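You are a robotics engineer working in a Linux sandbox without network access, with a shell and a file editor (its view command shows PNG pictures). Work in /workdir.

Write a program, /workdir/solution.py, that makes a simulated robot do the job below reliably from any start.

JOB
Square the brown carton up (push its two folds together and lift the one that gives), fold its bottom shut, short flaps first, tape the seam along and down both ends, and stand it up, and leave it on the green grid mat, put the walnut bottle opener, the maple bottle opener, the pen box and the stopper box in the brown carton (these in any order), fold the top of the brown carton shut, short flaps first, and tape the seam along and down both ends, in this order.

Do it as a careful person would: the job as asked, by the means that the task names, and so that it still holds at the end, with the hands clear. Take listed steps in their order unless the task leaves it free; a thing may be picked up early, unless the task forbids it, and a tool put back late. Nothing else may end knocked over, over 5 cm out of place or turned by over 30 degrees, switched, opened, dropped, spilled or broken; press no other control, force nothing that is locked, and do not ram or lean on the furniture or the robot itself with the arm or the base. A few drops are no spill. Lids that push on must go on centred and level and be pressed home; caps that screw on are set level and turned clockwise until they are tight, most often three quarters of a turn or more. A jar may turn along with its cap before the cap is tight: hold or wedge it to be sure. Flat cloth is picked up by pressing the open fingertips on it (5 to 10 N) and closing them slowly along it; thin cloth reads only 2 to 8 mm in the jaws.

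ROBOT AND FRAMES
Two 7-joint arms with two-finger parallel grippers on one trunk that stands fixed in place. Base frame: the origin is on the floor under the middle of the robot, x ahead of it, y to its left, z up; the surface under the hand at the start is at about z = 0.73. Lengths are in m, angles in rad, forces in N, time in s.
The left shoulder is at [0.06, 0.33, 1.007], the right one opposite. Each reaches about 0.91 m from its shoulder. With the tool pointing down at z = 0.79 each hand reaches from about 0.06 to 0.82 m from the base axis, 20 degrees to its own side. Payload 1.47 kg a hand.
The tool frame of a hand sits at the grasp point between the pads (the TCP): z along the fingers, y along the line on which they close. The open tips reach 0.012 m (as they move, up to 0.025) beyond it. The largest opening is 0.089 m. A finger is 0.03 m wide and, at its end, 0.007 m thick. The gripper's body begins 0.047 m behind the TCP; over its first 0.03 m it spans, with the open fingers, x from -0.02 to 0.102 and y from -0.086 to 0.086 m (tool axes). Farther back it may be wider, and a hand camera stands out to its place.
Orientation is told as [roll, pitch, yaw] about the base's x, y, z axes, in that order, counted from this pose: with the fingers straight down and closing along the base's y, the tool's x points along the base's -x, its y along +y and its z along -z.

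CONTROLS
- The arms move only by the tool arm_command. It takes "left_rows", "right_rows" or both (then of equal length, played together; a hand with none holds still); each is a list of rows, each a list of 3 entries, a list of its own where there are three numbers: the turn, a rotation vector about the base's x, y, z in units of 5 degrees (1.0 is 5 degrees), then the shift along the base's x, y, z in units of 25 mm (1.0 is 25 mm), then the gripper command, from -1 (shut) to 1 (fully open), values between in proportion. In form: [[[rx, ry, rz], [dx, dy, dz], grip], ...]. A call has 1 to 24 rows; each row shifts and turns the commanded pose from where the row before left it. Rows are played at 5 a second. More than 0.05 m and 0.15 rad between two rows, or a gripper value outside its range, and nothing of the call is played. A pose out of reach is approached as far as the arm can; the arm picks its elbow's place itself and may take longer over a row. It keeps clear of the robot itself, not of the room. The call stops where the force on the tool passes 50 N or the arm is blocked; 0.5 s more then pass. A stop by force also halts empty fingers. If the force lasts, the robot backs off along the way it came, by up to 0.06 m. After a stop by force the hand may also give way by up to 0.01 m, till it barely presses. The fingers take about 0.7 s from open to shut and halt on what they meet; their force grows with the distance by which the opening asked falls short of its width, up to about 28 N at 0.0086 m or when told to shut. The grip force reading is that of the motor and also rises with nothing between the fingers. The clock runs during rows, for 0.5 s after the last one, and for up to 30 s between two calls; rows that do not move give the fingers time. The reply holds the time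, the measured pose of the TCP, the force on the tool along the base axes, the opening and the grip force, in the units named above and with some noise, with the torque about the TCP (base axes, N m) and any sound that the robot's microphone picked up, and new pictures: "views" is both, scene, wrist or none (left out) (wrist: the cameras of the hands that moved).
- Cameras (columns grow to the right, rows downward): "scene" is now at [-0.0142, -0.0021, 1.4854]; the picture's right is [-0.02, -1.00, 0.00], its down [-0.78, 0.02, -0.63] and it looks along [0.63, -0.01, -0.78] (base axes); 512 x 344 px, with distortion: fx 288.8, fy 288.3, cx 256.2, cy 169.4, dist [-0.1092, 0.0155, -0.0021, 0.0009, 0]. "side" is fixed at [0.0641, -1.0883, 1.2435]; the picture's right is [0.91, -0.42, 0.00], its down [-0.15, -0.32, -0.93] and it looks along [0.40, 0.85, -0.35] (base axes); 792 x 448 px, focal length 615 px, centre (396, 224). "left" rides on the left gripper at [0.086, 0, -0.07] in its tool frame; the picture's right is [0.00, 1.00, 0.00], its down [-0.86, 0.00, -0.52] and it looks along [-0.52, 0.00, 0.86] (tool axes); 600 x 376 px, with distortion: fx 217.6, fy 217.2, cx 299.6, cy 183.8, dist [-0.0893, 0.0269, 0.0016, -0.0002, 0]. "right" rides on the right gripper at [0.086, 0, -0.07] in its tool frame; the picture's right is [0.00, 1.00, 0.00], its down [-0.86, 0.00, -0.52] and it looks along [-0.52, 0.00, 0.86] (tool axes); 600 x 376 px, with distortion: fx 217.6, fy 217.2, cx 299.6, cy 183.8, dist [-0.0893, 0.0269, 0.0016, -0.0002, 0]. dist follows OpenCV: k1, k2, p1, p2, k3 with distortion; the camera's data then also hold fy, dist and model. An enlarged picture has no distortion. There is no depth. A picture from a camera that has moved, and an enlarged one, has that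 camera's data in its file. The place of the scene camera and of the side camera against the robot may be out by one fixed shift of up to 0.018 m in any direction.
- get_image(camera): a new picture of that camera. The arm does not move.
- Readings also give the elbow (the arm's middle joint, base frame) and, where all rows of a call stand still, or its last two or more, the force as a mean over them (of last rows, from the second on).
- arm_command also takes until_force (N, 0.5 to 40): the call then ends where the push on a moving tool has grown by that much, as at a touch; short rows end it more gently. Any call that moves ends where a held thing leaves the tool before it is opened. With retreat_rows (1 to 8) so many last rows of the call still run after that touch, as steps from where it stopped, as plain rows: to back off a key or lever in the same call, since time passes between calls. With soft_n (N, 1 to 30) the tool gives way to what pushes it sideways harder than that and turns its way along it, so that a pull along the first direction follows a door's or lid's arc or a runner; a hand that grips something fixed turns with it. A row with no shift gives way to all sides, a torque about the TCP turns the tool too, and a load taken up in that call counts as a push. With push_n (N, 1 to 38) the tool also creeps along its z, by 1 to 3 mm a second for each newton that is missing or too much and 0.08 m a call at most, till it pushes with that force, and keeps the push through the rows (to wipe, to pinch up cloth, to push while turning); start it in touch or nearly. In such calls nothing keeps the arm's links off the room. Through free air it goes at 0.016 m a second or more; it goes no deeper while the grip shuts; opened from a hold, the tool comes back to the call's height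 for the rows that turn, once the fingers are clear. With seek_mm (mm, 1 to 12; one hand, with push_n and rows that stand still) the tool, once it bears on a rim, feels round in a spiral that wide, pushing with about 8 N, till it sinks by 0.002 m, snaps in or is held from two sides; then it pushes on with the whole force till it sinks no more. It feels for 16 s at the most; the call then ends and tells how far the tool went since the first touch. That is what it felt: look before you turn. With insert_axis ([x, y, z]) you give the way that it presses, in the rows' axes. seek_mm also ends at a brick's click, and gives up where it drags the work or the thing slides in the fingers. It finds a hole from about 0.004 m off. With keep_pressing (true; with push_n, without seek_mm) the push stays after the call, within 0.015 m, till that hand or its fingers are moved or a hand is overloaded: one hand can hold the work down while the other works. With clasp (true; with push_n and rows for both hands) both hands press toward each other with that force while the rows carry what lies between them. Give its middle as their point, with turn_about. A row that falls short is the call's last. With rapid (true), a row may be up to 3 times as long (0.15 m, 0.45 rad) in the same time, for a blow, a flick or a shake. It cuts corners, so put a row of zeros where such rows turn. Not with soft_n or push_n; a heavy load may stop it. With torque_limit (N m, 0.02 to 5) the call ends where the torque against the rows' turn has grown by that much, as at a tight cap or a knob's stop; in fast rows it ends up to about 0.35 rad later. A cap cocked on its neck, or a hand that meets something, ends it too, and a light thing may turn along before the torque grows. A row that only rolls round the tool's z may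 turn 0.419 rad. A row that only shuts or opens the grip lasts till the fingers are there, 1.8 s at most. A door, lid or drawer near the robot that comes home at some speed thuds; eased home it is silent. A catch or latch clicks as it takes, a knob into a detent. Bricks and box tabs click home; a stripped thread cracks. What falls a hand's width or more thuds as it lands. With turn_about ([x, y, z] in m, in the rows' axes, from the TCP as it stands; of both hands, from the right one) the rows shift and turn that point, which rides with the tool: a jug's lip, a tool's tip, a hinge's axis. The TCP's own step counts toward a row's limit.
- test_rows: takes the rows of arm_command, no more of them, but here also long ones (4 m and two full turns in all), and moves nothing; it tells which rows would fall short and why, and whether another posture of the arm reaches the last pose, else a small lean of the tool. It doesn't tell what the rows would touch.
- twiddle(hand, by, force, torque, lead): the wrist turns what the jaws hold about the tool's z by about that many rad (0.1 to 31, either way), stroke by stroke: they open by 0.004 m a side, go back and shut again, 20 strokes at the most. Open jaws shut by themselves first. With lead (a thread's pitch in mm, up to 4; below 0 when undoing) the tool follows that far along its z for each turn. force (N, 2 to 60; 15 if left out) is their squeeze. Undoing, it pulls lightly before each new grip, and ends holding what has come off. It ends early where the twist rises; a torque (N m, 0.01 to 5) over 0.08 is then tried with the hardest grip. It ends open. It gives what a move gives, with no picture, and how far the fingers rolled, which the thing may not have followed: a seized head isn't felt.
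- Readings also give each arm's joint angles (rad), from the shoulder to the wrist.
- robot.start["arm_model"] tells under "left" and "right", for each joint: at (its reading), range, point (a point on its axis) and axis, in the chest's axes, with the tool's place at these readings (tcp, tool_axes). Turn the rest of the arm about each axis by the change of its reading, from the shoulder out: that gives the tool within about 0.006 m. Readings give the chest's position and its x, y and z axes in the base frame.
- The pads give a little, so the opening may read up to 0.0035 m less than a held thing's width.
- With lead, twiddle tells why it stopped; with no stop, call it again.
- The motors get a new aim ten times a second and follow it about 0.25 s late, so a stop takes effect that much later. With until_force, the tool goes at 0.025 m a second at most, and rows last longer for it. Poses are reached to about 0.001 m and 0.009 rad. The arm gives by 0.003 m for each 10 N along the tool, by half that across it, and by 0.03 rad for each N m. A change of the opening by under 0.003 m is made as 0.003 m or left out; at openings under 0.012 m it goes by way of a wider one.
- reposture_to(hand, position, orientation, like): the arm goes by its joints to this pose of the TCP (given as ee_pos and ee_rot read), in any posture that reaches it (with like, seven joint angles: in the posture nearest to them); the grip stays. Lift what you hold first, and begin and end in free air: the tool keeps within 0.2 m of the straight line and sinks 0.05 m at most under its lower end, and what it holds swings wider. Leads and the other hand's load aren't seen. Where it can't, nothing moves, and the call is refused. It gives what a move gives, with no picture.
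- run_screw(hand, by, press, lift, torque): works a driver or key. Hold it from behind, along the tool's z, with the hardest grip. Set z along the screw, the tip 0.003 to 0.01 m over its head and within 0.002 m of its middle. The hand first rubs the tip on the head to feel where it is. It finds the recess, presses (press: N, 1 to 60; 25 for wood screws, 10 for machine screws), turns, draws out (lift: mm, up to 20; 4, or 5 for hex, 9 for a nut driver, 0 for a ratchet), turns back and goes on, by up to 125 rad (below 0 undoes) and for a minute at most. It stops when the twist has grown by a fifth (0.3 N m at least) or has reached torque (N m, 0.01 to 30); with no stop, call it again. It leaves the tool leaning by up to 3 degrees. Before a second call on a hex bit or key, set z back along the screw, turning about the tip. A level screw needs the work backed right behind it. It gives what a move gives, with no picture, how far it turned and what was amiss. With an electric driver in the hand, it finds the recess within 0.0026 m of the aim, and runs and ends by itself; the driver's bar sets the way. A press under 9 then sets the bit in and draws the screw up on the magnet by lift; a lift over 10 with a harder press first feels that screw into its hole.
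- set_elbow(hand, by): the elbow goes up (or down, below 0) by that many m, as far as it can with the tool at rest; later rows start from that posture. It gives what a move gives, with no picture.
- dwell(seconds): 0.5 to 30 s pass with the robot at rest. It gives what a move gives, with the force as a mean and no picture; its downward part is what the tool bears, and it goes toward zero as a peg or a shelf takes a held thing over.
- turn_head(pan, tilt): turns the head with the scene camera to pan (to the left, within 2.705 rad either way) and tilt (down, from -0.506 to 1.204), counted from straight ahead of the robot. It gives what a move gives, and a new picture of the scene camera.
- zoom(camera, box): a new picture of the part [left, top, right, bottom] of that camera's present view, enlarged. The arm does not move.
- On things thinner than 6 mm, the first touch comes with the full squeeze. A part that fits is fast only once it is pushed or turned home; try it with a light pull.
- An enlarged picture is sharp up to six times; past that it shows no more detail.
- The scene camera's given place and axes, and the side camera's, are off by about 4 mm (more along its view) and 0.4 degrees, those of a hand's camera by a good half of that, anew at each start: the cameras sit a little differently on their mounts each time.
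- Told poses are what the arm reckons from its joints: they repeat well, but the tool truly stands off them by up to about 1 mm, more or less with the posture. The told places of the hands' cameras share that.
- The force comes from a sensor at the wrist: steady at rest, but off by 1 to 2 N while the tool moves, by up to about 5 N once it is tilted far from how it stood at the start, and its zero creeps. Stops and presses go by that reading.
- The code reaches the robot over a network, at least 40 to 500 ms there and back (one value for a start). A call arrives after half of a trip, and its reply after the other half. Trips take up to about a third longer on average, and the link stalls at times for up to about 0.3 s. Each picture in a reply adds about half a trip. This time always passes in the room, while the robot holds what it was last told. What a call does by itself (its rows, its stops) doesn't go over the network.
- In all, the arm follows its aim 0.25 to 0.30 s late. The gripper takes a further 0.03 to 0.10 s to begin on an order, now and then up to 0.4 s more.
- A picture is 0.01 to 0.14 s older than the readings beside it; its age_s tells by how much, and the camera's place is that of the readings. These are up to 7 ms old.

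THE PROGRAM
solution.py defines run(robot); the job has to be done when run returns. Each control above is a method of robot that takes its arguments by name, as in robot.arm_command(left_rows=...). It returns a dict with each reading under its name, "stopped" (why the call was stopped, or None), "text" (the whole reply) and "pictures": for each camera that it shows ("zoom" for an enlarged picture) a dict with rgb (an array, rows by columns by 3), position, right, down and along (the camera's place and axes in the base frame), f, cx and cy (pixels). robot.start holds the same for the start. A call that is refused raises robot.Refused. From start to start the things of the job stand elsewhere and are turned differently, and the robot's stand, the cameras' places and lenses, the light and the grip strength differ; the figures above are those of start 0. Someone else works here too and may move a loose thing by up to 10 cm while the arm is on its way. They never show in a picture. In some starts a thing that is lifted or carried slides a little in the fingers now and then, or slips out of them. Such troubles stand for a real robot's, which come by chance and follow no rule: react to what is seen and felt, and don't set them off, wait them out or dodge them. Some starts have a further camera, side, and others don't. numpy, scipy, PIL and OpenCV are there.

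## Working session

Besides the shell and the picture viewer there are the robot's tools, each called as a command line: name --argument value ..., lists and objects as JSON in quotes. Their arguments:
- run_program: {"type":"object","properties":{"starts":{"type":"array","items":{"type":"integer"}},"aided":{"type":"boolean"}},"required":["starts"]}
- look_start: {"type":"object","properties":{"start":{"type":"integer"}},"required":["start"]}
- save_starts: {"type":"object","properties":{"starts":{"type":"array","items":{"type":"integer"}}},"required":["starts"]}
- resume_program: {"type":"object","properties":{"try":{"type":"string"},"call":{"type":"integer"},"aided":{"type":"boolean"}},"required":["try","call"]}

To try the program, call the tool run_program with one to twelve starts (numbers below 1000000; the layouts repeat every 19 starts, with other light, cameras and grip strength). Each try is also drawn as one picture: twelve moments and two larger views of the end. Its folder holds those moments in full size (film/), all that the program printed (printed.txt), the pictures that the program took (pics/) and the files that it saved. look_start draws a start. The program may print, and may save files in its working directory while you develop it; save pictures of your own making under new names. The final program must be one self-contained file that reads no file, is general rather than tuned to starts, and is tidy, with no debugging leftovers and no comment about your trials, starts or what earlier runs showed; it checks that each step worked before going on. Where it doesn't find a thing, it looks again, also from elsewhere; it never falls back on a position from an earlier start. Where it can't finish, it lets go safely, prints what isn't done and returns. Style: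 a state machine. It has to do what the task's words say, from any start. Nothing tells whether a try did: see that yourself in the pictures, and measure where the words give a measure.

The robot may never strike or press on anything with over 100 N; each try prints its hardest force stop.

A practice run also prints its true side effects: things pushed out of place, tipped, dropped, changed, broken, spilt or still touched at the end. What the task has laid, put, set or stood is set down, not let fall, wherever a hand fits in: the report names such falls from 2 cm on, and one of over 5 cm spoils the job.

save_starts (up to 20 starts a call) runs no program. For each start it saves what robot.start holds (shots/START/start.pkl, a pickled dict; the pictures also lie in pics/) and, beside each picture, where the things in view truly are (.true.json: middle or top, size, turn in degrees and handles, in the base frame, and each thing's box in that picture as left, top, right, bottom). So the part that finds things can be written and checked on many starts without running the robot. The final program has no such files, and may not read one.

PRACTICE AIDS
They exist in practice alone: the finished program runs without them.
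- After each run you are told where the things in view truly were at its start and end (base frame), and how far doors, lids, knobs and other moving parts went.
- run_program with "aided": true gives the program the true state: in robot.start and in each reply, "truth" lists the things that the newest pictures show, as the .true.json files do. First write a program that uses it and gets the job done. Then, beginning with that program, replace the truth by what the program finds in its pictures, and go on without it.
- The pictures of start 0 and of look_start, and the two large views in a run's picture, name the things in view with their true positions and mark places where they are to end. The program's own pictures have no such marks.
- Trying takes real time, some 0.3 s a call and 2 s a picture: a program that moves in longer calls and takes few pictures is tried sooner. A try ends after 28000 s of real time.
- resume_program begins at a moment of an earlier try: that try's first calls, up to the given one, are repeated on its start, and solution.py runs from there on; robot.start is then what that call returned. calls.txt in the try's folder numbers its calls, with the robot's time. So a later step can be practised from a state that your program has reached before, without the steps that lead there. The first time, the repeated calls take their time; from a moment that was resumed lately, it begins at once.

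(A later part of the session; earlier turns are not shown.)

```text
truly, at the start (base frame, m): brown carton middle [0.545, -0.201, 0.732], turned -94.0 degrees; green grid mat top [0.538, -0.26, 0.73], turned -90.0 degrees; walnut bottle opener middle [0.472, 0.018, 0.741], turned -94.0 degrees; brown carton inside top [0.503, -0.198, 0.808], turned -94.0 degrees; maple bottle opener middle [0.509, 0.13, 0.741], turned -18.0 degrees; pen box middle [0.616, 0.041, 0.743], turned 180.0 degrees; stopper box middle [0.7, 0.08, 0.749], turned -99.0 degrees; brown carton back bottom flap middle [0.448, -0.344, 0.741], turned to 0.0 degrees (shut 90.0, open 0.0); brown carton front bottom flap middle [0.459, -0.194, 0.732], turned to 0.0 degrees (shut 90.0, open 0.0); brown carton left bottom flap middle [0.466, -0.16, 0.738], turned to 0.0 degrees (shut 90.0, open 0.0); brown carton right bottom flap middle [0.449, -0.379, 0.734], turned to -0.0 degrees (shut 90.0, open 0.0); brown carton back wall middle [0.534, -0.351, 0.741], turned to 178.0 degrees (shut 90.0, open 0.0); brown carton left wall middle [0.548, -0.166, 0.738], turned to 2.0 degrees (shut 90.0, open 0.0); brown carton back top flap middle [0.62, -0.357, 0.741], turned to 0.0 degrees (shut 90.0, open 0.0); brown carton left top flap middle [0.63, -0.173, 0.738], turned to 0.0 degrees (shut 90.0, open 0.0); brown carton front top flap middle [0.631, -0.208, 0.732], turned to 0.0 degrees (shut 90.0, open 0.0)
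truly, at the end (base frame, m): brown carton middle [0.617, -0.164, 0.78], turned -79.0 degrees; green grid mat top [0.538, -0.26, 0.73], turned -90.0 degrees; walnut bottle opener middle [0.539, -0.216, 0.77], turned -161.0 degrees; brown carton inside top [0.542, -0.179, 0.738], turned -79.0 degrees; maple bottle opener middle [0.537, -0.217, 0.748], turned 19.0 degrees; pen box middle [0.531, -0.195, 0.793], turned -161.0 degrees; stopper box middle [0.562, -0.12, 0.756], turned 108.0 degrees; red tape gun middle [0.559, -0.559, 0.759], turned 0.0 degrees; catcher bottom middle [0.588, 0.577, 0.762], turned -90.0 degrees; notched catcher side middle [0.588, 0.625, 0.766], turned -90.0 degrees; notched catcher side middle [0.588, 0.673, 0.766], turned -90.0 degrees
truly, parts that move: brown carton back bottom flap turns from 90 (shut) to 0 (open) degrees: 0 at the start, -13.8 to 90.3 on the way, 90 at the end; brown carton front bottom flap turns from 90 (shut) to 0 (open) degrees: 0 at the start, 0 to 90.3 on the way, 90 at the end; brown carton left bottom flap turns from 90 (shut) to 0 (open) degrees: 0 at the start, -1 to 90.8 on the way, 89.7 at the end; brown carton right bottom flap turns from 90 (shut) to 0 (open) degrees: -0 at the start, -0 to 90.7 on the way, 89.7 at the end; brown carton back wall turns from 90 (shut) to 0 (open) degrees: 178 at the start, 45 to 178 on the way, 90.4 at the end; brown carton left wall turns from 90 (shut) to 0 (open) degrees: 2 at the start, 2 to 135 on the way, 89.6 at the end; brown carton back top flap turns from 90 (shut) to 0 (open) degrees: 0 at the start, -1.8 to 90.3 on the way, 90.2 at the end; brown carton left top flap turns from 90 (shut) to 0 (open) degrees: 0 at the start, -1.4 to 90.8 on the way, 89.9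 at the end
0:survey 11:find_things 16:make_room 24:make_room 25:square 44:upend 53:overfold 62:short_flaps 71:long_flaps 79:shut 84:take_gun 92:lift_gun 97:first_end 118:seam 124:last_end 129:down_end 135:leave_seam 140:put_gun 150:check_tape 158:turn_over 174:pick 181:stow 192:pick 199:stow 211:pick 218:stow 233:pick 240:stow 252:short_flaps 261:long_flaps 269:shut 274:take_gun 282:lift_gun !! lift_gun: the tape gun slipped out of the right hand
285:review_gun 289:take_gun 298:put_gun 306:take_gun 314:lift_gun !! lift_gun: the tape gun has turned in the fingers
320:review_gun 320:put_gun 329:take_gun 337:lift_gun 342:first_end 366:seam 375:last_end 380:down_end 385:leave_seam 390:put_gun !! put_gun: the tape gun slipped out of the right hand
392:review_gun 396:take_gun 405:put_gun !! put_gun: the tape gun slipped out of the right hand
407:review_gun 411:take_gun 420:put_gun 429:check_tape 437:finish !! The job is done.
real 1089

start 106: the program ran to its end; ended at 769 s after 342 calls; force stops 0; side effects: none; picture: runs/069_start106/film.png
truly, at the start (base frame, m): brown carton middle [0.538, 0.015, 0.732], turned -90.0 degrees; green grid mat top [0.538, -0.06, 0.73], turned -90.0 degrees; walnut bottle opener middle [0.473, 0.205, 0.741], turned -90.0 degrees; brown carton inside top [0.496, 0.015, 0.808], turned -90.0 degrees; maple bottle opener middle [0.619, 0.257, 0.741], turned -126.0 degrees; pen box middle [0.458, 0.369, 0.743], turned -96.0 degrees; stopper box middle [0.756, 0.285, 0.749], turned -48.0 degrees; brown carton back bottom flap middle [0.452, -0.135, 0.741], turned to 0.0 degrees (shut 90.0, open 0.0); brown carton front bottom flap middle [0.452, 0.015, 0.732], turned to 0.0 degrees (shut 90.0, open 0.0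); brown carton left bottom flap middle [0.456, 0.05, 0.738], turned to 0.0 degrees (shut 90.0, open 0.0); brown carton back wall middle [0.538, -0.135, 0.741], turned to 178.0 degrees (shut 90.0, open 0.0); brown carton left wall middle [0.538, 0.05, 0.738], turned to 2.0 degrees (shut 90.0, open 0.0); brown carton back top flap middle [0.624, -0.135, 0.741], turned to 0.0 degrees (shut 90.0, open 0.0); brown carton front top flap middle [0.624, 0.015, 0.732], turned to 0.0 degrees (shut 90.0, open 0.0); brown carton left top flap middle [0.62, 0.05, 0.738], turned to 0.0 degrees (shut 90.0, open 0.0); red tape gun middle [0.562, -0.373, 0.759], turned 5.0 degrees
truly, at the end (base frame, m): brown carton middle [0.608, -0.082, 0.78], turned -76.0 degrees; green grid mat top [0.538, -0.06, 0.73], turned -90.0 degrees; walnut bottle opener middle [0.535, -0.144, 0.77], turned -159.0 degrees; brown carton inside top [0.534, -0.101, 0.738], turned -76.0 degrees; maple bottle opener middle [0.534, -0.145, 0.748], turned -158.0 degrees; stopper box middle [0.553, -0.04, 0.756], turned 110.0 degrees
truly, parts that move: brown carton back bottom flap turns from 90 (shut) to 0 (open) degrees: 0 at the start, -13.1 to 90.3 on the way, 90 at the end; brown carton front bottom flap turns from 90 (shut) to 0 (open) degrees: 0 at the start, 0 to 90.3 on the way, 90 at the end; brown carton left bottom flap turns from 90 (shut) to 0 (open) degrees: 0 at the start, -0.6 to 91.5 on the way, 89.7 at the end; brown carton back wall turns from 90 (shut) to 0 (open) degrees: 178 at the start, 46 to 178 on the way, 90.3 at the end; brown carton left wall turns from 90 (shut) to 0 (open) degrees: 2 at the start, 2 to 134 on the way, 89.7 at the end; brown carton back top flap turns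 from 90 (shut) to 0 (open) degrees: 0 at the start, -2.1 to 90.3 on the way, 90.2 at the end; brown carton front top flap turns from 90 (shut) to 0 (open) degrees: 0 at the start, -1.3 to 90.3 on the way, 90.2 at the end; brown carton left top flap turns from 90 (shut) to 0 (open) degrees: 0 at the start, -1.4 to 90.9 on the way, 89.9 at the end
0:survey 11:find_things 16:make_room 17:square 36:upend 46:overfold 55:short_flaps 64:long_flaps 72:shut 76:take_gun 84:lift_gun 89:first_end 110:seam 118:last_end 123:down_end 130:leave_seam 135:put_gun 145:check_tape 153:turn_over 169:pick 176:stow 187:pick 194:stow 206:pick 213:stow 224:pick 231:stow 243:short_flaps 252:long_flaps 260:shut 264:take_gun 272:lift_gun 277:first_end 297:seam 306:last_end 310:down_end 316:leave_seam 322:put_gun 332:check_tape 340:finish !! The job is done.
real 803

start 107: the program ran to its end; ended at 1075 s after 464 calls; force stops 0; side effects: none; picture: runs/069_start107/film.png
truly, at the start (base frame, m): brown carton middle [0.538, -0.185, 0.732], turned -90.0 degrees; green grid mat top [0.538, -0.26, 0.73], turned -90.0 degrees; walnut bottle opener middle [0.473, 0.005, 0.741], turned -90.0 degrees; brown carton inside top [0.496, -0.185, 0.808], turned -90.0 degrees; maple bottle opener middle [0.477, 0.143, 0.741], turned 144.0 degrees; pen box middle [0.603, 0.055, 0.743], turned -180.0 degrees; stopper box middle [0.738, 0.028, 0.749], turned -173.0 degrees; brown carton back bottom flap middle [0.452, -0.335, 0.741], turned to 0.0 degrees (shut 90.0, open 0.0); brown carton right bottom flap middle [0.456, -0.37, 0.734], turned to -0.0 degrees (shut 90.0, open 0.0); brown carton back wall middle [0.538, -0.335, 0.741], turned to 178.0 degrees (shut 90.0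, open 0.0); brown carton front bottom flap middle [0.452, -0.185, 0.732], turned to 0.0 degrees (shut 90.0, open 0.0); brown carton right wall middle [0.538, -0.37, 0.734], turned to 2.0 degrees (shut 90.0, open 0.0); brown carton left bottom flap middle [0.456, -0.15, 0.738], turned to 0.0 degrees (shut 90.0, open 0.0); brown carton left wall middle [0.538, -0.15, 0.738], turned to 2.0 degrees (shut 90.0, open 0.0); brown carton back top flap middle [0.624, -0.335, 0.741], turned to 0.0 degrees (shut 90.0, open 0.0); brown carton right top flap middle [0.62, -0.37, 0.734], turned to -0.0 degrees (shut 90.0, open 0.0)
truly, at the end (base frame, m): brown carton middle [0.618, -0.154, 0.78], turned -78.0 degrees; green grid mat top [0.538, -0.26, 0.73], turned -90.0 degrees; walnut bottle opener middle [0.538, -0.206, 0.77], turned -161.0 degrees; brown carton inside top [0.543, -0.17, 0.738], turned -78.0 degrees; maple bottle opener middle [0.537, -0.208, 0.748], turned 17.0 degrees; pen box middle [0.534, -0.193, 0.793], turned -161.0 degrees; stopper box middle [0.56, -0.112, 0.756], turned 110.0 degrees; catcher bottom middle [0.588, 0.577, 0.762], turned -90.0 degrees; red tape gun middle [0.566, -0.573, 0.759], turned 5.0 degrees; notched catcher side middle [0.588, 0.625, 0.766], turned -90.0 degrees; notched catcher side middle [0.588, 0.673, 0.766], turned -90.0 degrees
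truly, parts that move: brown carton back bottom flap turns from 90 (shut) to 0 (open) degrees: 0 at the start, -12 to 90.3 on the way, 90 at the end; brown carton right bottom flap turns from 90 (shut) to 0 (open) degrees: -0 at the start, -0.1 to 92 on the way, 89.7 at the end; brown carton back wall turns from 90 (shut) to 0 (open) degrees: 178 at the start, 46.5 to 178 on the way, 90.1 at the end; brown carton front bottom flap turns from 90 (shut) to 0 (open) degrees: 0 at the start, 0 to 90.3 on the way, 90 at the end; brown carton right wall turns from 90 (shut) to 0 (open) degrees: 2 at the start, 2 to 133.5 on the way, 89.9 at the end; brown carton left bottom flap turns from 90 (shut) to 0 (open) degrees: 0 at the start, -0.5 to 92.1 on the way, 89.7 at the end; brown carton left wall turns from 90 (shut) to 0 (open) degrees: 2 at the start, 2 to 133.5 on the way, 89.9 at the end; brown carton back top flap turns from 90 (shut) to 0 (open) degrees: 0 at the start, -2.1 to 90.3 on the way, 90.1 at the end
0:survey 11:find_things 16:make_room 17:square 36:upend 45:overfold 54:short_flaps 63:long_flaps 71:shut 76:take_gun 84:lift_gun 89:first_end !! first_end: the tape gun slipped out of the right hand
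91:leave_seam 93:review_gun 97:take_gun 106:put_gun 114:take_gun 122:lift_gun 127:first_end 151:seam 158:last_end 162:down_end 168:leave_seam 173:put_gun 183:check_tape 191:turn_over 207:pick 214:stow 225:pick 232:fetch 238:pick 245:stow 257:pick 264:stow 279:pick !! pick: the left hand did not get hold of the pen box
286:review_goods 290:review_carton 294:pick !! pick: the pen box has been moved
298:review_goods 302:review_carton 306:pick !! pick: the pen box has been moved
310:review_goods 314:review_carton 318:pick !! pick: the pen box has been moved
322:review_goods 326:review_carton 330:pick !! pick: the pen box has been moved
334:review_goods 338:review_carton 342:pick 349:stow 361:short_flaps 370:long_flaps 378:shut 383:take_gun 391:lift_gun 396:first_end 417:seam 426:last_end 431:down_end 438:leave_seam 444:put_gun 454:check_tape 462:finish !! The job is done.
real 1110

start 108: the program ran to its end; ended at 928 s after 357 calls; force stops 0; side effects: none; picture: runs/069_start108/film.png
truly, at the start (base frame, m): brown carton middle [0.569, -0.078, 0.732], turned -110.0 degrees; green grid mat top [0.588, -0.11, 0.73], turned -90.0 degrees; walnut bottle opener middle [0.505, 0.165, 0.741], turned -121.0 degrees; brown carton inside top [0.529, -0.064, 0.808], turned -110.0 degrees; maple bottle opener middle [0.491, 0.307, 0.741], turned 119.0 degrees; pen box middle [0.669, 0.28, 0.743], turned -5.0 degrees; stopper box middle [0.789, 0.199, 0.749], turned 59.0 degrees; brown carton back bottom flap middle [0.436, -0.19, 0.741], turned to 0.0 degrees (shut 90.0, open 0.0); brown carton right bottom flap middle [0.428, -0.224, 0.734], turned to -0.0 degrees (shut 90.0, open 0.0); brown carton front bottom flap middle [0.488, -0.049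, 0.732], turned to 0.0 degrees (shut 90.0, open 0.0); brown carton back wall middle [0.518, -0.219, 0.741], turned to 178.0 degrees (shut 90.0, open 0.0); brown carton left bottom flap middle [0.503, -0.017, 0.738], turned to 0.0 degrees (shut 90.0, open 0.0); brown carton left wall middle [0.581, -0.045, 0.738], turned to 2.0 degrees (shut 90.0, open 0.0); brown carton back top flap middle [0.599, -0.248, 0.741], turned to 0.0 degrees (shut 90.0, open 0.0); brown carton front top flap middle [0.65, -0.108, 0.732], turned to 0.0 degrees (shut 90.0, open 0.0); brown carton left top flap middle [0.658, -0.073, 0.738], turned to 0.0 degrees (shut 90.0, open 0.0)
truly, at the end (base frame, m): brown carton middle [0.606, -0.134, 0.78], turned -76.0 degrees; green grid mat top [0.588, -0.11, 0.73], turned -90.0 degrees; walnut bottle opener middle [0.529, -0.196, 0.77], turned -161.0 degrees; brown carton inside top [0.532, -0.152, 0.738], turned -76.0 degrees; maple bottle opener middle [0.53, -0.199, 0.748], turned 21.0 degrees; pen box middle [0.523, -0.181, 0.794], turned -160.0 degrees; stopper box middle [0.552, -0.096, 0.756], turned -70.0 degrees
truly, parts that move: brown carton back bottom flap turns from 90 (shut) to 0 (open) degrees: 0 at the start, -14.2 to 90.3 on the way, 90 at the end; brown carton right bottom flap turns from 90 (shut) to 0 (open) degrees: -0 at the start, -0.3 to 91.4 on the way, 89.7 at the end; brown carton front bottom flap turns from 90 (shut) to 0 (open) degrees: 0 at the start, 0 to 90.3 on the way, 90 at the end; brown carton back wall turns from 90 (shut) to 0 (open) degrees: 178 at the start, 45.3 to 178 on the way, 90.2 at the end; brown carton left bottom flap turns from 90 (shut) to 0 (open) degrees: 0 at the start, -0.5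 to 91.3 on the way, 89.7 at the end; brown carton left wall turns from 90 (shut) to 0 (open) degrees: 2 at the start, 2 to 134.7 on the way, 89.8 at the end; brown carton back top flap turns from 90 (shut) to 0 (open) degrees: 0 at the start, -2.4 to 90.3 on the way, 90.1 at the end; brown carton front top flap turns from 90 (shut) to 0 (open) degrees: 0 at the start, -1.5 to 90.3 on the way, 90.1 at the end
0:survey 11:find_things 16:make_room 17:square 36:upend 46:overfold 54:short_flaps 63:long_flaps 71:shut 76:take_gun 84:lift_gun 89:first_end 109:seam 117:last_end 122:down_end 127:leave_seam 132:put_gun 142:check_tape 150:turn_over 166:pick 173:stow 189:pick 196:fetch 202:pick 209:stow 221:pick 228:stow 239:pick 246:stow 258:short_flaps 267:long_flaps 275:shut 280:take_gun 288:lift_gun 293:first_end 311:seam 320:last_end 325:down_end 331:leave_seam 337:put_gun 347:check_tape 355:finish !! The job is done.
real 947

start 109: the program ran to its end; ended at 939 s after 381 calls; force stops 0; side effects: order walnut was dropped, not set down; picture: runs/069_start109/film.png
truly, at the start (base frame, m): brown carton middle [0.586, -0.155, 0.732], turned -87.0 degrees; green grid mat top [0.538, -0.21, 0.73], turned -90.0 degrees; walnut bottle opener middle [0.539, 0.045, 0.741], turned -98.0 degrees; brown carton inside top [0.544, -0.156, 0.808], turned -87.0 degrees; maple bottle opener middle [0.526, 0.178, 0.741], turned 73.0 degrees; pen box middle [0.702, 0.049, 0.743], turned -106.0 degrees; stopper box middle [0.723, 0.208, 0.749], turned 49.0 degrees; brown carton back bottom flap middle [0.506, -0.308, 0.741], turned to 0.0 degrees (shut 90.0, open 0.0); brown carton back wall middle [0.592, -0.304, 0.741], turned to 178.0 degrees (shut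 90.0, open 0.0); brown carton right bottom flap middle [0.512, -0.343, 0.734], turned to -0.0 degrees (shut 90.0, open 0.0); brown carton right wall middle [0.594, -0.34, 0.734], turned to 2.0 degrees (shut 90.0, open 0.0); brown carton front bottom flap middle [0.5, -0.158, 0.732], turned to 0.0 degrees (shut 90.0, open 0.0); brown carton back top flap middle [0.679, -0.3, 0.741], turned to 0.0 degrees (shut 90.0, open 0.0); brown carton left bottom flap middle [0.502, -0.123, 0.738], turned to 0.0 degrees (shut 90.0, open 0.0); brown carton left wall middle [0.584, -0.119, 0.738], turned to 2.0 degrees (shut 90.0, open 0.0); brown carton front top flap middle [0.672, -0.151, 0.732], turned to 0.0 degrees (shut 90.0, open 0.0)
truly, at the end (base frame, m): brown carton middle [0.628, -0.131, 0.78], turned -77.0 degrees; green grid mat top [0.538, -0.21, 0.73], turned -90.0 degrees; walnut bottle opener middle [0.579, -0.189, 0.748], turned -155.0 degrees; brown carton inside top [0.554, -0.149, 0.738], turned -77.0 degrees; maple bottle opener middle [0.543, -0.187, 0.758], turned -161.0 degrees; pen box middle [0.548, -0.176, 0.793], turned -161.0 degrees; stopper box middle [0.577, -0.09, 0.756], turned 114.0 degrees; red tape gun middle [0.572, -0.496, 0.759], turned 30.0 degrees; catcher bottom middle [0.588, 0.627, 0.762], turned -90.0 degrees; notched catcher side middle [0.588, 0.675, 0.766], turned -90.0 degrees
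truly, parts that move: brown carton back bottom flap turns from 90 (shut) to 0 (open) degrees: 0 at the start, -13.6 to 90.3 on the way, 90 at the end; brown carton back wall turns from 90 (shut) to 0 (open) degrees: 178 at the start, 45 to 178 on the way, 90.2 at the end; brown carton right bottom flap turns from 90 (shut) to 0 (open) degrees: -0 at the start, -0.2 to 91.8 on the way, 89.7 at the end; brown carton right wall turns from 90 (shut) to 0 (open) degrees: 2 at the start, 2 to 135 on the way, 89.8 at the end; brown carton front bottom flap turns from 90 (shut) to 0 (open) degrees: 0 at the start, 0 to 90.3 on the way, 90 at the end; brown carton back top flap turns from 90 (shut) to 0 (open) degrees: 0 at the start, -1.5 to 90.3 on the way, 90.3 at the end; brown carton left bottom flap turns from 90 (shut) to 0 (open) degrees: 0 at the start, -0.1 to 91.6 on the way, 89.7 at the end; brown carton left wall turns from 90 (shut) to 0 (open) degrees: 2 at the start, 2 to 135 on the way, 89.8 at the end
0:survey 11:find_things 16:make_room 26:make_room 27:square 46:upend 55:overfold 63:short_flaps 72:long_flaps 80:shut 85:take_gun 93:lift_gun 98:first_end 118:seam 126:last_end 131:down_end 137:leave_seam 143:put_gun 153:check_tape 161:turn_over 177:pick !! pick: the maple bottle opener slipped out of the left hand
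185:review_goods 189:review_carton 193:pick 203:stow 214:pick 221:stow 233:pick 240:stow !! stow: the walnut bottle opener slipped out of the left hand
246:review_goods !! the walnut bottle opener fell over the carton and is not on the table
255:review_carton 259:pick 266:stow 280:short_flaps 289:long_flaps 297:shut 301:take_gun 309:lift_gun 314:first_end 335:seam 343:last_end 348:down_end 355:leave_seam 361:put_gun 371:check_tape 379:finish !! The job is done.
real 950

start 111: the program ran to its end; ended at 810 s after 369 calls; force stops 0; side effects: none; picture: runs/069_start111/film.png
truly, at the start (base frame, m): brown carton middle [0.514, -0.198, 0.732], turned -82.0 degrees; green grid mat top [0.538, -0.16, 0.73], turned -90.0 degrees; walnut bottle opener middle [0.45, 0.081, 0.741], turned -125.0 degrees; brown carton inside top [0.472, -0.203, 0.808], turned -82.0 degrees; maple bottle opener middle [0.536, 0.315, 0.741], turned 5.0 degrees; pen box middle [0.73, 0.128, 0.743], turned -8.0 degrees; stopper box middle [0.844, 0.06, 0.749], turned 179.0 degrees; brown carton back top flap middle [0.619, -0.335, 0.741], turned to 0.0 degrees (shut 90.0, open 0.0); brown carton back wall middle [0.533, -0.346, 0.741], turned to 178.0 degrees (shut 90.0, open 0.0); brown carton right wall middle [0.538, -0.381, 0.734], turned to 2.0 degrees (shut 90.0, open 0.0); brown carton front top flap middle [0.599, -0.186, 0.732], turned to 0.0 degrees (shut 90.0, open 0.0); brown carton back bottom flap middle [0.448, -0.357, 0.741], turned to 0.0 degrees (shut 90.0, open 0.0); brown carton left top flap middle [0.591, -0.152, 0.738], turned to 0.0 degrees (shut 90.0, open 0.0); brown carton left wall middle [0.509, -0.163, 0.738], turned to 2.0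 degrees (shut 90.0, open 0.0); brown carton right bottom flap middle [0.456, -0.392, 0.734], turned to -0.0 degrees (shut 90.0, open 0.0); red tape gun middle [0.558, -0.504, 0.759], turned -16.0 degrees
truly, at the end (base frame, m): brown carton middle [0.621, -0.129, 0.78], turned -76.0 degrees; green grid mat top [0.538, -0.16, 0.73], turned -90.0 degrees; walnut bottle opener middle [0.546, -0.19, 0.77], turned -160.0 degrees; brown carton inside top [0.547, -0.147, 0.738], turned -76.0 degrees; maple bottle opener middle [0.543, -0.191, 0.748], turned 18.0 degrees; pen box middle [0.54, -0.176, 0.794], turned 21.0 degrees; stopper box middle [0.563, -0.091, 0.756], turned 112.0 degrees; red tape gun middle [0.564, -0.504, 0.759], turned -16.0 degrees
truly, parts that move: brown carton back top flap turns from 90 (shut) to 0 (open) degrees: 0 at the start, -1.6 to 90.3 on the way, 90.2 at the end; brown carton back wall turns from 90 (shut) to 0 (open) degrees: 178 at the start, 45.8 to 178 on the way, 90.2 at the end; brown carton right wall turns from 90 (shut) to 0 (open) degrees: 2 at the start, 2 to 134.2 on the way, 89.8 at the end; brown carton front top flap turns from 90 (shut) to 0 (open) degrees: 0 at the start, -1.6 to 90.3 on the way, 90.2 at the end; brown carton back bottom flap turns from 90 (shut) to 0 (open) degrees: 0 at the start, -12.1 to 90.3 on the way, 90 at the end; brown carton left top flap turns from 90 (shut) to 0 (open) degrees: 0 at the start, -1.4 to 91.8 on the way, 89.8 at the end; brown carton left wall turns from 90 (shut) to 0 (open) degrees: 2 at the start, 2 to 134.1 on the way, 89.8 at the end; brown carton right bottom flap turns from 90 (shut) to 0 (open) degrees: -0 at the start, -0.7 to 91.4 on the way, 89.7 at the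 end
0:survey 13:find_things 18:make_room 27:make_room 28:square 47:upend 57:overfold 65:short_flaps 74:long_flaps 82:shut 87:take_gun 95:lift_gun 100:first_end 123:seam 129:last_end 134:down_end 140:leave_seam 145:put_gun 155:check_tape 163:turn_over 179:pick 186:stow 197:pick 204:fetch 211:pick 218:stow 230:pick 237:stow 250:pick 257:stow 269:short_flaps 278:long_flaps 286:shut 291:take_gun 299:lift_gun 304:first_end 322:seam 331:last_end 336:down_end 344:leave_seam 349:put_gun 359:check_tape 367:finish !! The job is done.
real 865

start 112: the program ran to its end; ended at 874 s after 351 calls; force stops 0; side effects: none; picture: runs/069_start112/film.png
truly, at the start (base frame, m): brown carton middle [0.558, -0.138, 0.732], turned -100.0 degrees; green grid mat top [0.538, -0.21, 0.73], turned -90.0 degrees; walnut bottle opener middle [0.436, 0.069, 0.741], turned -105.0 degrees; brown carton inside top [0.516, -0.13, 0.808], turned -100.0 degrees; maple bottle opener middle [0.436, 0.166, 0.741], turned -80.0 degrees; pen box middle [0.614, 0.157, 0.743], turned 104.0 degrees; stopper box middle [0.677, 0.031, 0.749], turned -78.0 degrees; brown carton back bottom flap middle [0.447, -0.27, 0.741], turned to 0.0 degrees (shut 90.0, open 0.0); brown carton back wall middle [0.532, -0.285, 0.741], turned to 178.0 degrees (shut 90.0, open 0.0); brown carton right bottom flap middle [0.444, -0.306, 0.734], turned to -0.0 degrees (shut 90.0, open 0.0); brown carton right wall middle [0.526, -0.32, 0.734], turned to 2.0 degrees (shut 90.0, open 0.0); brown carton front bottom flap middle [0.473, -0.123, 0.732], turned to 0.0 degrees (shut 90.0, open 0.0); brown carton left bottom flap middle [0.483, -0.089, 0.738], turned to 0.0 degrees (shut 90.0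, open 0.0); brown carton back top flap middle [0.617, -0.3, 0.741], turned to 0.0 degrees (shut 90.0, open 0.0); brown carton left wall middle [0.564, -0.103, 0.738], turned to 2.0 degrees (shut 90.0, open 0.0); brown carton right top flap middle [0.607, -0.334, 0.734], turned to -0.0 degrees (shut 90.0, open 0.0)
truly, at the end (base frame, m): brown carton middle [0.619, -0.145, 0.78], turned -76.0 degrees; green grid mat top [0.538, -0.21, 0.73], turned -90.0 degrees; walnut bottle opener middle [0.542, -0.205, 0.77], turned -161.0 degrees; brown carton inside top [0.544, -0.163, 0.738], turned -76.0 degrees; maple bottle opener middle [0.543, -0.206, 0.748], turned -157.0 degrees; pen box middle [0.537, -0.192, 0.794], turned 20.0 degrees; stopper box middle [0.561, -0.106, 0.756], turned 110.0 degrees; red tape gun middle [0.56, -0.523, 0.759], turned 5.0 degrees; catcher bottom middle [0.588, 0.627, 0.762], turned -90.0 degrees
truly, parts that move: brown carton back bottom flap turns from 90 (shut) to 0 (open) degrees: 0 at the start, -14.2 to 90.3 on the way, 90 at the end; brown carton back wall turns from 90 (shut) to 0 (open) degrees: 178 at the start, 45 to 178 on the way, 90.2 at the end; brown carton right bottom flap turns from 90 (shut) to 0 (open) degrees: -0 at the start, -0.7 to 92.8 on the way, 89.7 at the end; brown carton right wall turns from 90 (shut) to 0 (open) degrees: 2 at the start, 2 to 135 on the way, 89.8 at the end; brown carton front bottom flap turns from 90 (shut) to 0 (open) degrees: 0 at the start, 0 to 90.3 on the way, 90 at the end; brown carton left bottom flap turns from 90 (shut) to 0 (open) degrees: 0 at the start, -0.1 to 92.1 on the way, 89.7 at the end; brown carton back top flap turns from 90 (shut) to 0 (open) degrees: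 0 at the start, -1.6 to 90.3 on the way, 90.1 at the end; brown carton left wall turns from 90 (shut) to 0 (open) degrees: 2 at the start, 2 to 135 on the way, 89.8 at the end
0:survey 11:find_things 16:make_room 17:square 36:upend 45:overfold 54:short_flaps 63:long_flaps 71:shut 76:take_gun 84:lift_gun 89:first_end 108:seam 115:last_end 120:down_end 126:leave_seam 131:put_gun 141:check_tape 149:turn_over 165:pick 172:stow 183:pick 190:stow 202:pick !! pick: a hand met something on its way
208:review_goods 212:review_carton 216:pick 223:stow 234:pick 241:stow 253:short_flaps 262:long_flaps 270:shut 275:take_gun 283:lift_gun 288:first_end 307:seam 316:last_end 321:down_end 326:leave_seam 331:put_gun 341:check_tape 349:finish !! The job is done.
real 911

start 113: the program ran to its end; ended at 1029 s after 440 calls; force stops 0; side effects: none; picture: runs/069_start113/film.png
truly, at the start (base frame, m): brown carton middle [0.569, -0.18, 0.732], turned -88.0 degrees; green grid mat top [0.638, -0.16, 0.73], turned -90.0 degrees; walnut bottle opener middle [0.507, 0.111, 0.741], turned -171.0 degrees; brown carton inside top [0.527, -0.182, 0.808], turned -88.0 degrees; maple bottle opener middle [0.622, 0.179, 0.741], turned 17.0 degrees; pen box middle [0.778, 0.112, 0.743], turned 176.0 degrees; stopper box middle [0.52, 0.267, 0.749], turned -86.0 degrees; brown carton back wall middle [0.576, -0.33, 0.741], turned to 178.0 degrees (shut 90.0, open 0.0); brown carton back bottom flap middle [0.49, -0.334, 0.741], turned to 0.0 degrees (shut 90.0, open 0.0); brown carton right bottom flap middle [0.495, -0.369, 0.734], turned to -0.0 degrees (shut 90.0, open 0.0); brown carton back top flap middle [0.662, -0.326, 0.741], turned to 0.0 degrees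 (shut 90.0, open 0.0); brown carton front bottom flap middle [0.483, -0.184, 0.732], turned to 0.0 degrees (shut 90.0, open 0.0); brown carton left wall middle [0.568, -0.145, 0.738], turned to 2.0 degrees (shut 90.0, open 0.0); brown carton left bottom flap middle [0.486, -0.149, 0.738], turned to 0.0 degrees (shut 90.0, open 0.0); brown carton front top flap middle [0.656, -0.177, 0.732], turned to 0.0 degrees (shut 90.0, open 0.0); brown carton left top flap middle [0.65, -0.142, 0.738], turned to 0.0 degrees (shut 90.0, open 0.0)
truly, at the end (base frame, m): brown carton middle [0.666, -0.134, 0.78], turned -78.0 degrees; green grid mat top [0.638, -0.16, 0.73], turned -90.0 degrees; walnut bottle opener middle [0.589, -0.192, 0.77], turned -160.0 degrees; brown carton inside top [0.591, -0.15, 0.738], turned -78.0 degrees; maple bottle opener middle [0.59, -0.197, 0.748], turned 23.0 degrees; pen box middle [0.583, -0.177, 0.794], turned -161.0 degrees; stopper box middle [0.614, -0.093, 0.756], turned -71.0 degrees
truly, parts that move: brown carton back wall turns from 90 (shut) to 0 (open) degrees: 178 at the start, 45 to 178 on the way, 90.4 at the end; brown carton back bottom flap turns from 90 (shut) to 0 (open) degrees: 0 at the start, -14.5 to 90.3 on the way, 90 at the end; brown carton right bottom flap turns from 90 (shut) to 0 (open) degrees: -0 at the start, -0.6 to 90.8 on the way, 89.7 at the end; brown carton back top flap turns from 90 (shut) to 0 (open) degrees: 0 at the start, -2.2 to 90.3 on the way, 90.1 at the end; brown carton front bottom flap turns from 90 (shut) to 0 (open) degrees: 0 at the start, 0 to 90.3 on the way, 90 at the end; brown carton left wall turns from 90 (shut) to 0 (open) degrees: 2 at the start, 2 to 135 on the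 way, 89.6 at the end; brown carton left bottom flap turns from 90 (shut) to 0 (open) degrees: 0 at the start, -0.4 to 90.8 on the way, 89.7 at the end; brown carton front top flap turns from 90 (shut) to 0 (open) degrees: 0 at the start, -1.5 to 90.3 on the way, 90.1 at the end
0:survey 13:find_things 18:make_room 19:square 38:upend 48:overfold 57:short_flaps 66:long_flaps 74:shut 79:take_gun 87:lift_gun 92:first_end 113:seam 121:last_end 126:down_end 132:leave_seam 137:put_gun 147:check_tape 155:turn_over 171:pick 178:stow 189:pick 196:stow 208:pick 215:stow 228:pick 235:fetch 243:pick 250:stow 262:short_flaps 271:long_flaps 279:shut 284:take_gun 292:lift_gun !! lift_gun: the tape gun slipped out of the right hand
295:review_gun 299:take_gun 308:put_gun !! put_gun: the tape gun slipped out of the right hand
311:review_gun 315:take_gun 324:put_gun 332:take_gun 340:lift_gun 345:first_end 370:seam 379:last_end 384:down_end 389:leave_seam !! leave_seam: the tape gun slipped out of the right hand
395:leave_seam 396:review_gun !! review_gun: the tape gun was not found
405:review_gun !! review_gun: the tape gun was not found
413:review_gun !! review_gun: the tape gun was not found
421:review_gun !! review_gun: the tape gun was not found
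429:review_gun !! review_gun: the tape gun was not found
437:review_gun 437:give_up !! Not done: fold and tape its top; leave the tape gun in its place
real 1093

start 115: the program ran to its end; ended at 833 s after 366 calls; force stops 0; side effects: none; picture: runs/069_start115/film.png
truly, at the start (base frame, m): green grid mat top [0.538, -0.21, 0.73], turned -90.0 degrees; walnut bottle opener middle [0.477, 0.09, 0.741], turned -67.0 degrees; brown carton inside top [0.453, -0.121, 0.808], turned -74.0 degrees; maple bottle opener middle [0.51, 0.238, 0.741], turned 153.0 degrees; pen box middle [0.648, 0.09, 0.743], turned 175.0 degrees; stopper box middle [0.744, 0.119, 0.749], turned -105.0 degrees; notched catcher side middle [0.588, 0.675, 0.766], turned -90.0 degrees; catcher bottom middle [0.588, 0.627, 0.762], turned -90.0 degrees; notched catcher side middle [0.588, 0.723, 0.766], turned -90.0 degrees; panel rack middle [0.588, 0.675, 0.743], turned -90.0 degrees; brown carton front bottom flap middle [0.411, -0.134, 0.732], turned to 0.0 degrees (shut 90.0, open 0.0); brown carton left bottom flap middle [0.405, -0.099, 0.738], turned to 0.0 degrees (shut 90.0, open 0.0); brown carton back bottom flap middle [0.452, -0.278, 0.741], turned to 0.0 degrees (shut 90.0, open 0.0); brown carton left wall middle [0.484, -0.076, 0.738], turned to 2.0 degrees (shut 90.0, open 0.0); brown carton back wall middle [0.535, -0.254, 0.741], turned to 178.0 degrees (shut 90.0, open 0.0); brown carton right bottom flap middle [0.465, -0.31, 0.734], turned to -0.0 degrees (shut 90.0, open 0.0)
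truly, at the end (base frame, m): brown carton middle [0.61, -0.134, 0.78], turned -77.0 degrees; green grid mat top [0.538, -0.21, 0.73], turned -90.0 degrees; walnut bottle opener middle [0.535, -0.195, 0.77], turned -161.0 degrees; brown carton inside top [0.535, -0.152, 0.738], turned -77.0 degrees; maple bottle opener middle [0.534, -0.195, 0.748], turned 20.0 degrees; pen box middle [0.528, -0.18, 0.794], turned -159.0 degrees; stopper box middle [0.549, -0.096, 0.756], turned 110.0 degrees; catcher bottom middle [0.588, 0.627, 0.762], turned -90.0 degrees
truly, parts that move: brown carton front bottom flap turns from 90 (shut) to 0 (open) degrees: 0 at the start, 0 to 90.3 on the way, 90 at the end; brown carton left bottom flap turns from 90 (shut) to 0 (open) degrees: 0 at the start, -0.1 to 90.4 on the way, 89.7 at the end; brown carton back bottom flap turns from 90 (shut) to 0 (open) degrees: 0 at the start, -13.6 to 90.3 on the way, 90 at the end; brown carton left wall turns from 90 (shut) to 0 (open) degrees: 2 at the start, 2 to 133.3 on the way, 89.8 at the end; brown carton back wall turns from 90 (shut) to 0 (open) degrees: 178 at the start, 46.7 to 178 on the way, 90.2 at the end; brown carton right bottom flap turns from 90 (shut) to 0 (open) degrees: -0 at the start, -0.7 to 90.2 on the way, 89.7 at the end; brown carton right wall turns from 90 (shut) to 0 (open) degrees: 2 at the start, 2 to 133.3 on the way, 89.8 at the end; brown carton left top flap turns from 90 (shut) to 0 (open) degrees: 0 at the start, -1.4 to 91.3 on the way, 89.8 at the end
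0:survey 12:find_things 17:make_room 18:square 37:upend 46:overfold 54:short_flaps 63:long_flaps 71:shut 76:take_gun 84:lift_gun 89:first_end 109:seam 115:last_end 120:down_end 126:leave_seam 132:put_gun 142:check_tape 150:turn_over 166:pick 173:stow !! stow: the maple bottle opener met something on its way into the carton
179:review_goods 180:fetch 186:pick 193:stow 204:pick 211:stow 223:pick 232:stow 245:pick 252:stow 264:short_flaps 273:long_flaps 281:shut 286:take_gun 294:lift_gun 299:first_end 319:seam 329:last_end 334:down_end 340:leave_seam 346:put_gun 356:check_tape 364:finish !! The job is done.
real 891
```

```bash
cd /workdir
for s in 100 103 104 107 113; do echo "-- $s"; grep -B2 -A0 "slipped" runs/069_start$s/log.txt | grep -v "^--" | cut -c1-200 | grep -v "^==" ; grep "see tape gun" runs/069_start$s/log.txt | cut -c1-80 | tr '\n' ';' | sed 's/see tape gun//g; s/sh90//g; s/  */ /g' | cut -c1-600; echo; done 2>&1 | head -90
```

```text
-- 100
137 put_gun:1414 t319 R[0.506 -0.575 0.959] F[-0.1 -0.3 -4.2] w22 q[-0.8 0.6 0.0 1.4 0.4 1.7 2.3] e[0.21 -0.46 1.23] 
138 put_gun:1415 t321 R[0.507 -0.574 0.843] F[0.0 -0.2 0.5] w0  [tape in [-89, -2, 108]] stopped in row 7 (right hand): the held thing left the tool; the commanded pose is now the
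!! put_gun: the tape gun slipped out of the right hand
209 pick:1554 t469 L[0.724 0.178 0.773] F[-0.1 0.0 2.5] w44 
210 pick:1558 t472 L[0.684 0.187 0.982] F[0.0 -0.1 0.0] w1  [sto in [-12, -3, 233]] heard: thud stopped in row 9 (left hand): the held thing left the tool; the commanded pose is now the 
!! pick: the stopper box slipped out of the left hand
 scene 1 q0.80 [] err [1. 0.3] 0.1 ; right 1 q0.74 [] err [1.6 1.7] 0.3 ; scene 1 q0.80 [] err [ 1.2 -0.2] 0.4 ; right 1 q0.71 [] err [2.2 0.9] 0.8 ; right 1 q0.72 [] err [2.6 2.3] 0.2 ; right 1 q0.72 [] err [1.6 2. ] 0.1 ; right 1 q0.72 [] err [2.1 1.3] 0.6 ;

-- 103
85 lift_gun:1321 t200 l17N R[0.608 -0.468 0.799] F[-0.3 -2.1 -4.0] w22  [tape in [-58, 16, 2]]
86 lift_gun:1325 t202 l7N R[0.609 -0.477 0.89] F[-0.2 -2.5 0.4] w0 bb87 fb87 lb89 lw89 rb89 c[0.474, -0.172, 0.854] y-75.0 t90 [tape in [-29, 3, 177]] stopped in row 9 (right hand): the held thing lef
!! lift_gun: the tape gun slipped out of the right hand
323 lift_gun:1321 t696 l15N R[0.607 -0.468 0.799] F[-0.4 -2.4 -3.4] w22  [tape in [-60, 16, 2]]
324 lift_gun:1325 t701 l8N R[0.617 -0.518 0.938] F[-1.0 -3.6 2.4] w0 bb90 bt87 fb90 ft87 lb89 lt89 lw89 rb89? rt89 c[0.604, -0.132, 0.78] y-75.0 t90 heard: thud stopped in row 21 (right hand): the hel
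!! lift_gun: the tape gun slipped out of the right hand
 scene 1 q0.84 [] err [ 0.5 -0.3] 0.1 ; right 1 q0.76 [] err [1.2 2.5] 0.6 ; scene 1 q0.60 [] err [0.4 0.6] 0.2 ; right 1 q0.76 [] err [1.1 2.1] 0.4 ; right 1 q0.76 [] err [0.6 2.2] 0.7 ; right 1 q0.75 [] err [0.5 2.2] 0.7 ; right 1 q0.78 [] err [1.3 2.5] 0.5 ; right 1 q0.76 [] err [0.4 3.2] 0.5 ; scene 1 q0.88 [] err [42.4 4.3] 38.7 ; right 1 q0.75 [] err [43.3 8.1] 39.3 ; right 1 q0.74 [] err [1.6 2.6] 0.7 ; right 1 q0.76 [] err [1.3 2.5] 0.7 ; right 1 q0.76 [] err [0.7 2.9] 0.1 ;

-- 104
283 lift_gun:1321 t678 l18N R[0.5 -0.604 0.799] F[0.3 0.3 -3.9] w22  [tape in [-58, 18, 3]]
284 lift_gun:1325 t681 l7N R[0.51 -0.601 0.888] F[0.2 0.1 -0.3] w0 bb90 bt87 fb90 ft87 lb89 lt89 lw89 rb89? rt89 c[0.617, -0.163, 0.78] y-79.0 t90 stopped in row 9 (right hand): the held thing left th
!! lift_gun: the tape gun slipped out of the right hand
391 put_gun:1414 t910 R[0.571 -0.694 0.984] F[1.0 -0.7 0.2] w0 q[-0.5 0.2 -0.2 1.9 0.2 0.6 1.8] e[0.16 -0.39 1.28]  [tape in [78, -57, 250]] heard: thud stopped (right hand): the held thing left the t
!! put_gun: the tape gun slipped out of the right hand
406 put_gun:1414 t942 R[0.489 -0.606 0.947] F[0.7 0.5 1.3] w0 q[-0.6 0.0 -0.0 2.1 0.2 0.8 2.5] e[0.11 -0.37 1.3]  [tape in [-34, -31, 199]] heard: thud stopped (right hand): the held thing left the to
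!! put_gun: the tape gun slipped out of the right hand
 scene 1 q0.80 [] err [0.9 0.2] 0.1 ; right 1 q0.77 [] err [1.1 1.6] 0.4 ; right 1 q0.78 [] err [2. 1.3] 0.4 ; right 1 q0.76 [] err [2. 1.3] 0.4 ; scene 1 q0.83 [] err [16. 77.3] 0.3 ; right 1 q0.79 [] err [15.9 78.5] 0.7 ; right 1 q0.76 [] err [1.8 1.6] 0.7 ; right 1 q0.78 [] err [1.9 1.5] 0.7 ; right 1 q0.75 [] err [1.1 1.6] 1.0 ; right 1 q0.75 [] err [1.5 1.5] 1.0 ; scene 1 q0.81 [] err [ 1.5 -1. ] 0.4 ; right 1 q0.78 [] err [0.9 0.4] 0.7 ; scene 1 q0.79 [] err [1.6 0.2] 0.0 ; right 1 q0.79 [] err [1.4 2. ] 0.4 ; right 1 q0.79 [] err [1.4 1.6] 0.5 ;

-- 107
90 first_end:1335 t232 l6N R[0.625 -0.508 1.03] F[-2.1 -0.8 -0.5] w0 rol -193.0 -5.7 -40 bb86 fb87 lb89 lw89 rb89 c[0.477, -0.185, 0.854] y-77.0 t90 heard: thud stopped in row 11 (right hand): the hel
!! first_end: the tape gun slipped out of the right hand
 scene 1 q0.78 [] err [-0.5 0.2] -0.1 ; right 1 q0.70 [] err [1.5 1.9] 0.2 ; scene 1 q0.70 [] err [ 98.8 166.6] 25.1 ; right 1 q0.74 [] err [-0.9 3.2] 0.8 ; right 1 q0.68 [] err [1.3 1.2] 0.4 ; right 1 q0.72 [] err [2.1 1.4] 0.0 ; right 1 q0.71 [] err [1.8 1.6] 0.5 ; right 1 q0.69 [] err [1.8 1.7] 0.5 ; right 1 q0.70 [] err [1.8 1.7] -0.0 ;

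-- 113
293 lift_gun:1321 t702 l15N R[0.592 -0.55 0.798] F[-0.2 -0.4 -4.0] w22 bb90 bt90 fb90 ft90 lb89 lt90 lw89 rb89? rt90? c[0.665, -0.132, 0.78] y-78.0 t90 [tape in [-60, 17, 2]]
294 lift_gun:1325 t708 l6N R[0.616 -0.548 0.951] F[0.4 -0.6 0.0] w0 bb90 bt87 fb90 ft87 lb89 lt89 lw89 rb89? rt89 c[0.665, -0.132, 0.78] y-78.0 t90 heard: thud stopped in row 24 (right hand): the held
!! lift_gun: the tape gun slipped out of the right hand
309 put_gun:1414 t739 l6N R[0.593 -0.552 0.959] F[-0.2 -0.7 -3.5] w22 q[-0.7 0.7 0.1 1.1 0.5 1.7 2.5] e[0.24 -0.47 1.19] 
310 put_gun:1415 t742 l5N R[0.593 -0.551 0.809] F[0.1 -0.8 0.3] w0 bb90? bt84 fb90 ft83 lb89 lt89 lw89 rb89? rt89 c[0.665, -0.132, 0.78] y-78.0 t90 [tape in [-33, 31, 91]] stopped in row 8 (right hand
!! put_gun: the tape gun slipped out of the right hand
393 leave_seam:1407 t930 R[0.659 -0.531 1.01] F[0.0 -0.8 -3.3] w22 
394 leave_seam:1407 t932 R[0.626 -0.608 0.954] F[0.2 -0.7 0.9] w0  [tape in [-290, 109, 32]] stopped in row 8 (right hand): the held thing left the tool; the commanded pose is now the
!! leave_seam: the tape gun slipped out of the right hand
 scene 1 q0.81 [] err [ 2.2 -2.2] 0.2 ; right 1 q0.66 [] err [1.5 0.3] 0.5 ; right 1 q0.66 [] err [0.9 1.1] 0.6 ; right 1 q0.68 [] err [0.5 1. ] 0.6 ; scene 1 q0.81 [] err [60.1 50.1] 22.9 ; right 1 q0.69 [] err [59.3 52.3] 23.1 ; scene 1 q0.75 [] err [ 1.2 -1.5] -0.1 ; right 1 q0.67 [] err [0.5 0.5] 0.1 ; right 1 q0.67 [] err [1.3 0.5] 0.7 ; right 1 q0.68 [] err [0.9 0.6] 0.7 ; right 3 none; right 3 none; right 3 none; right 3 none; right 3 none;
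```

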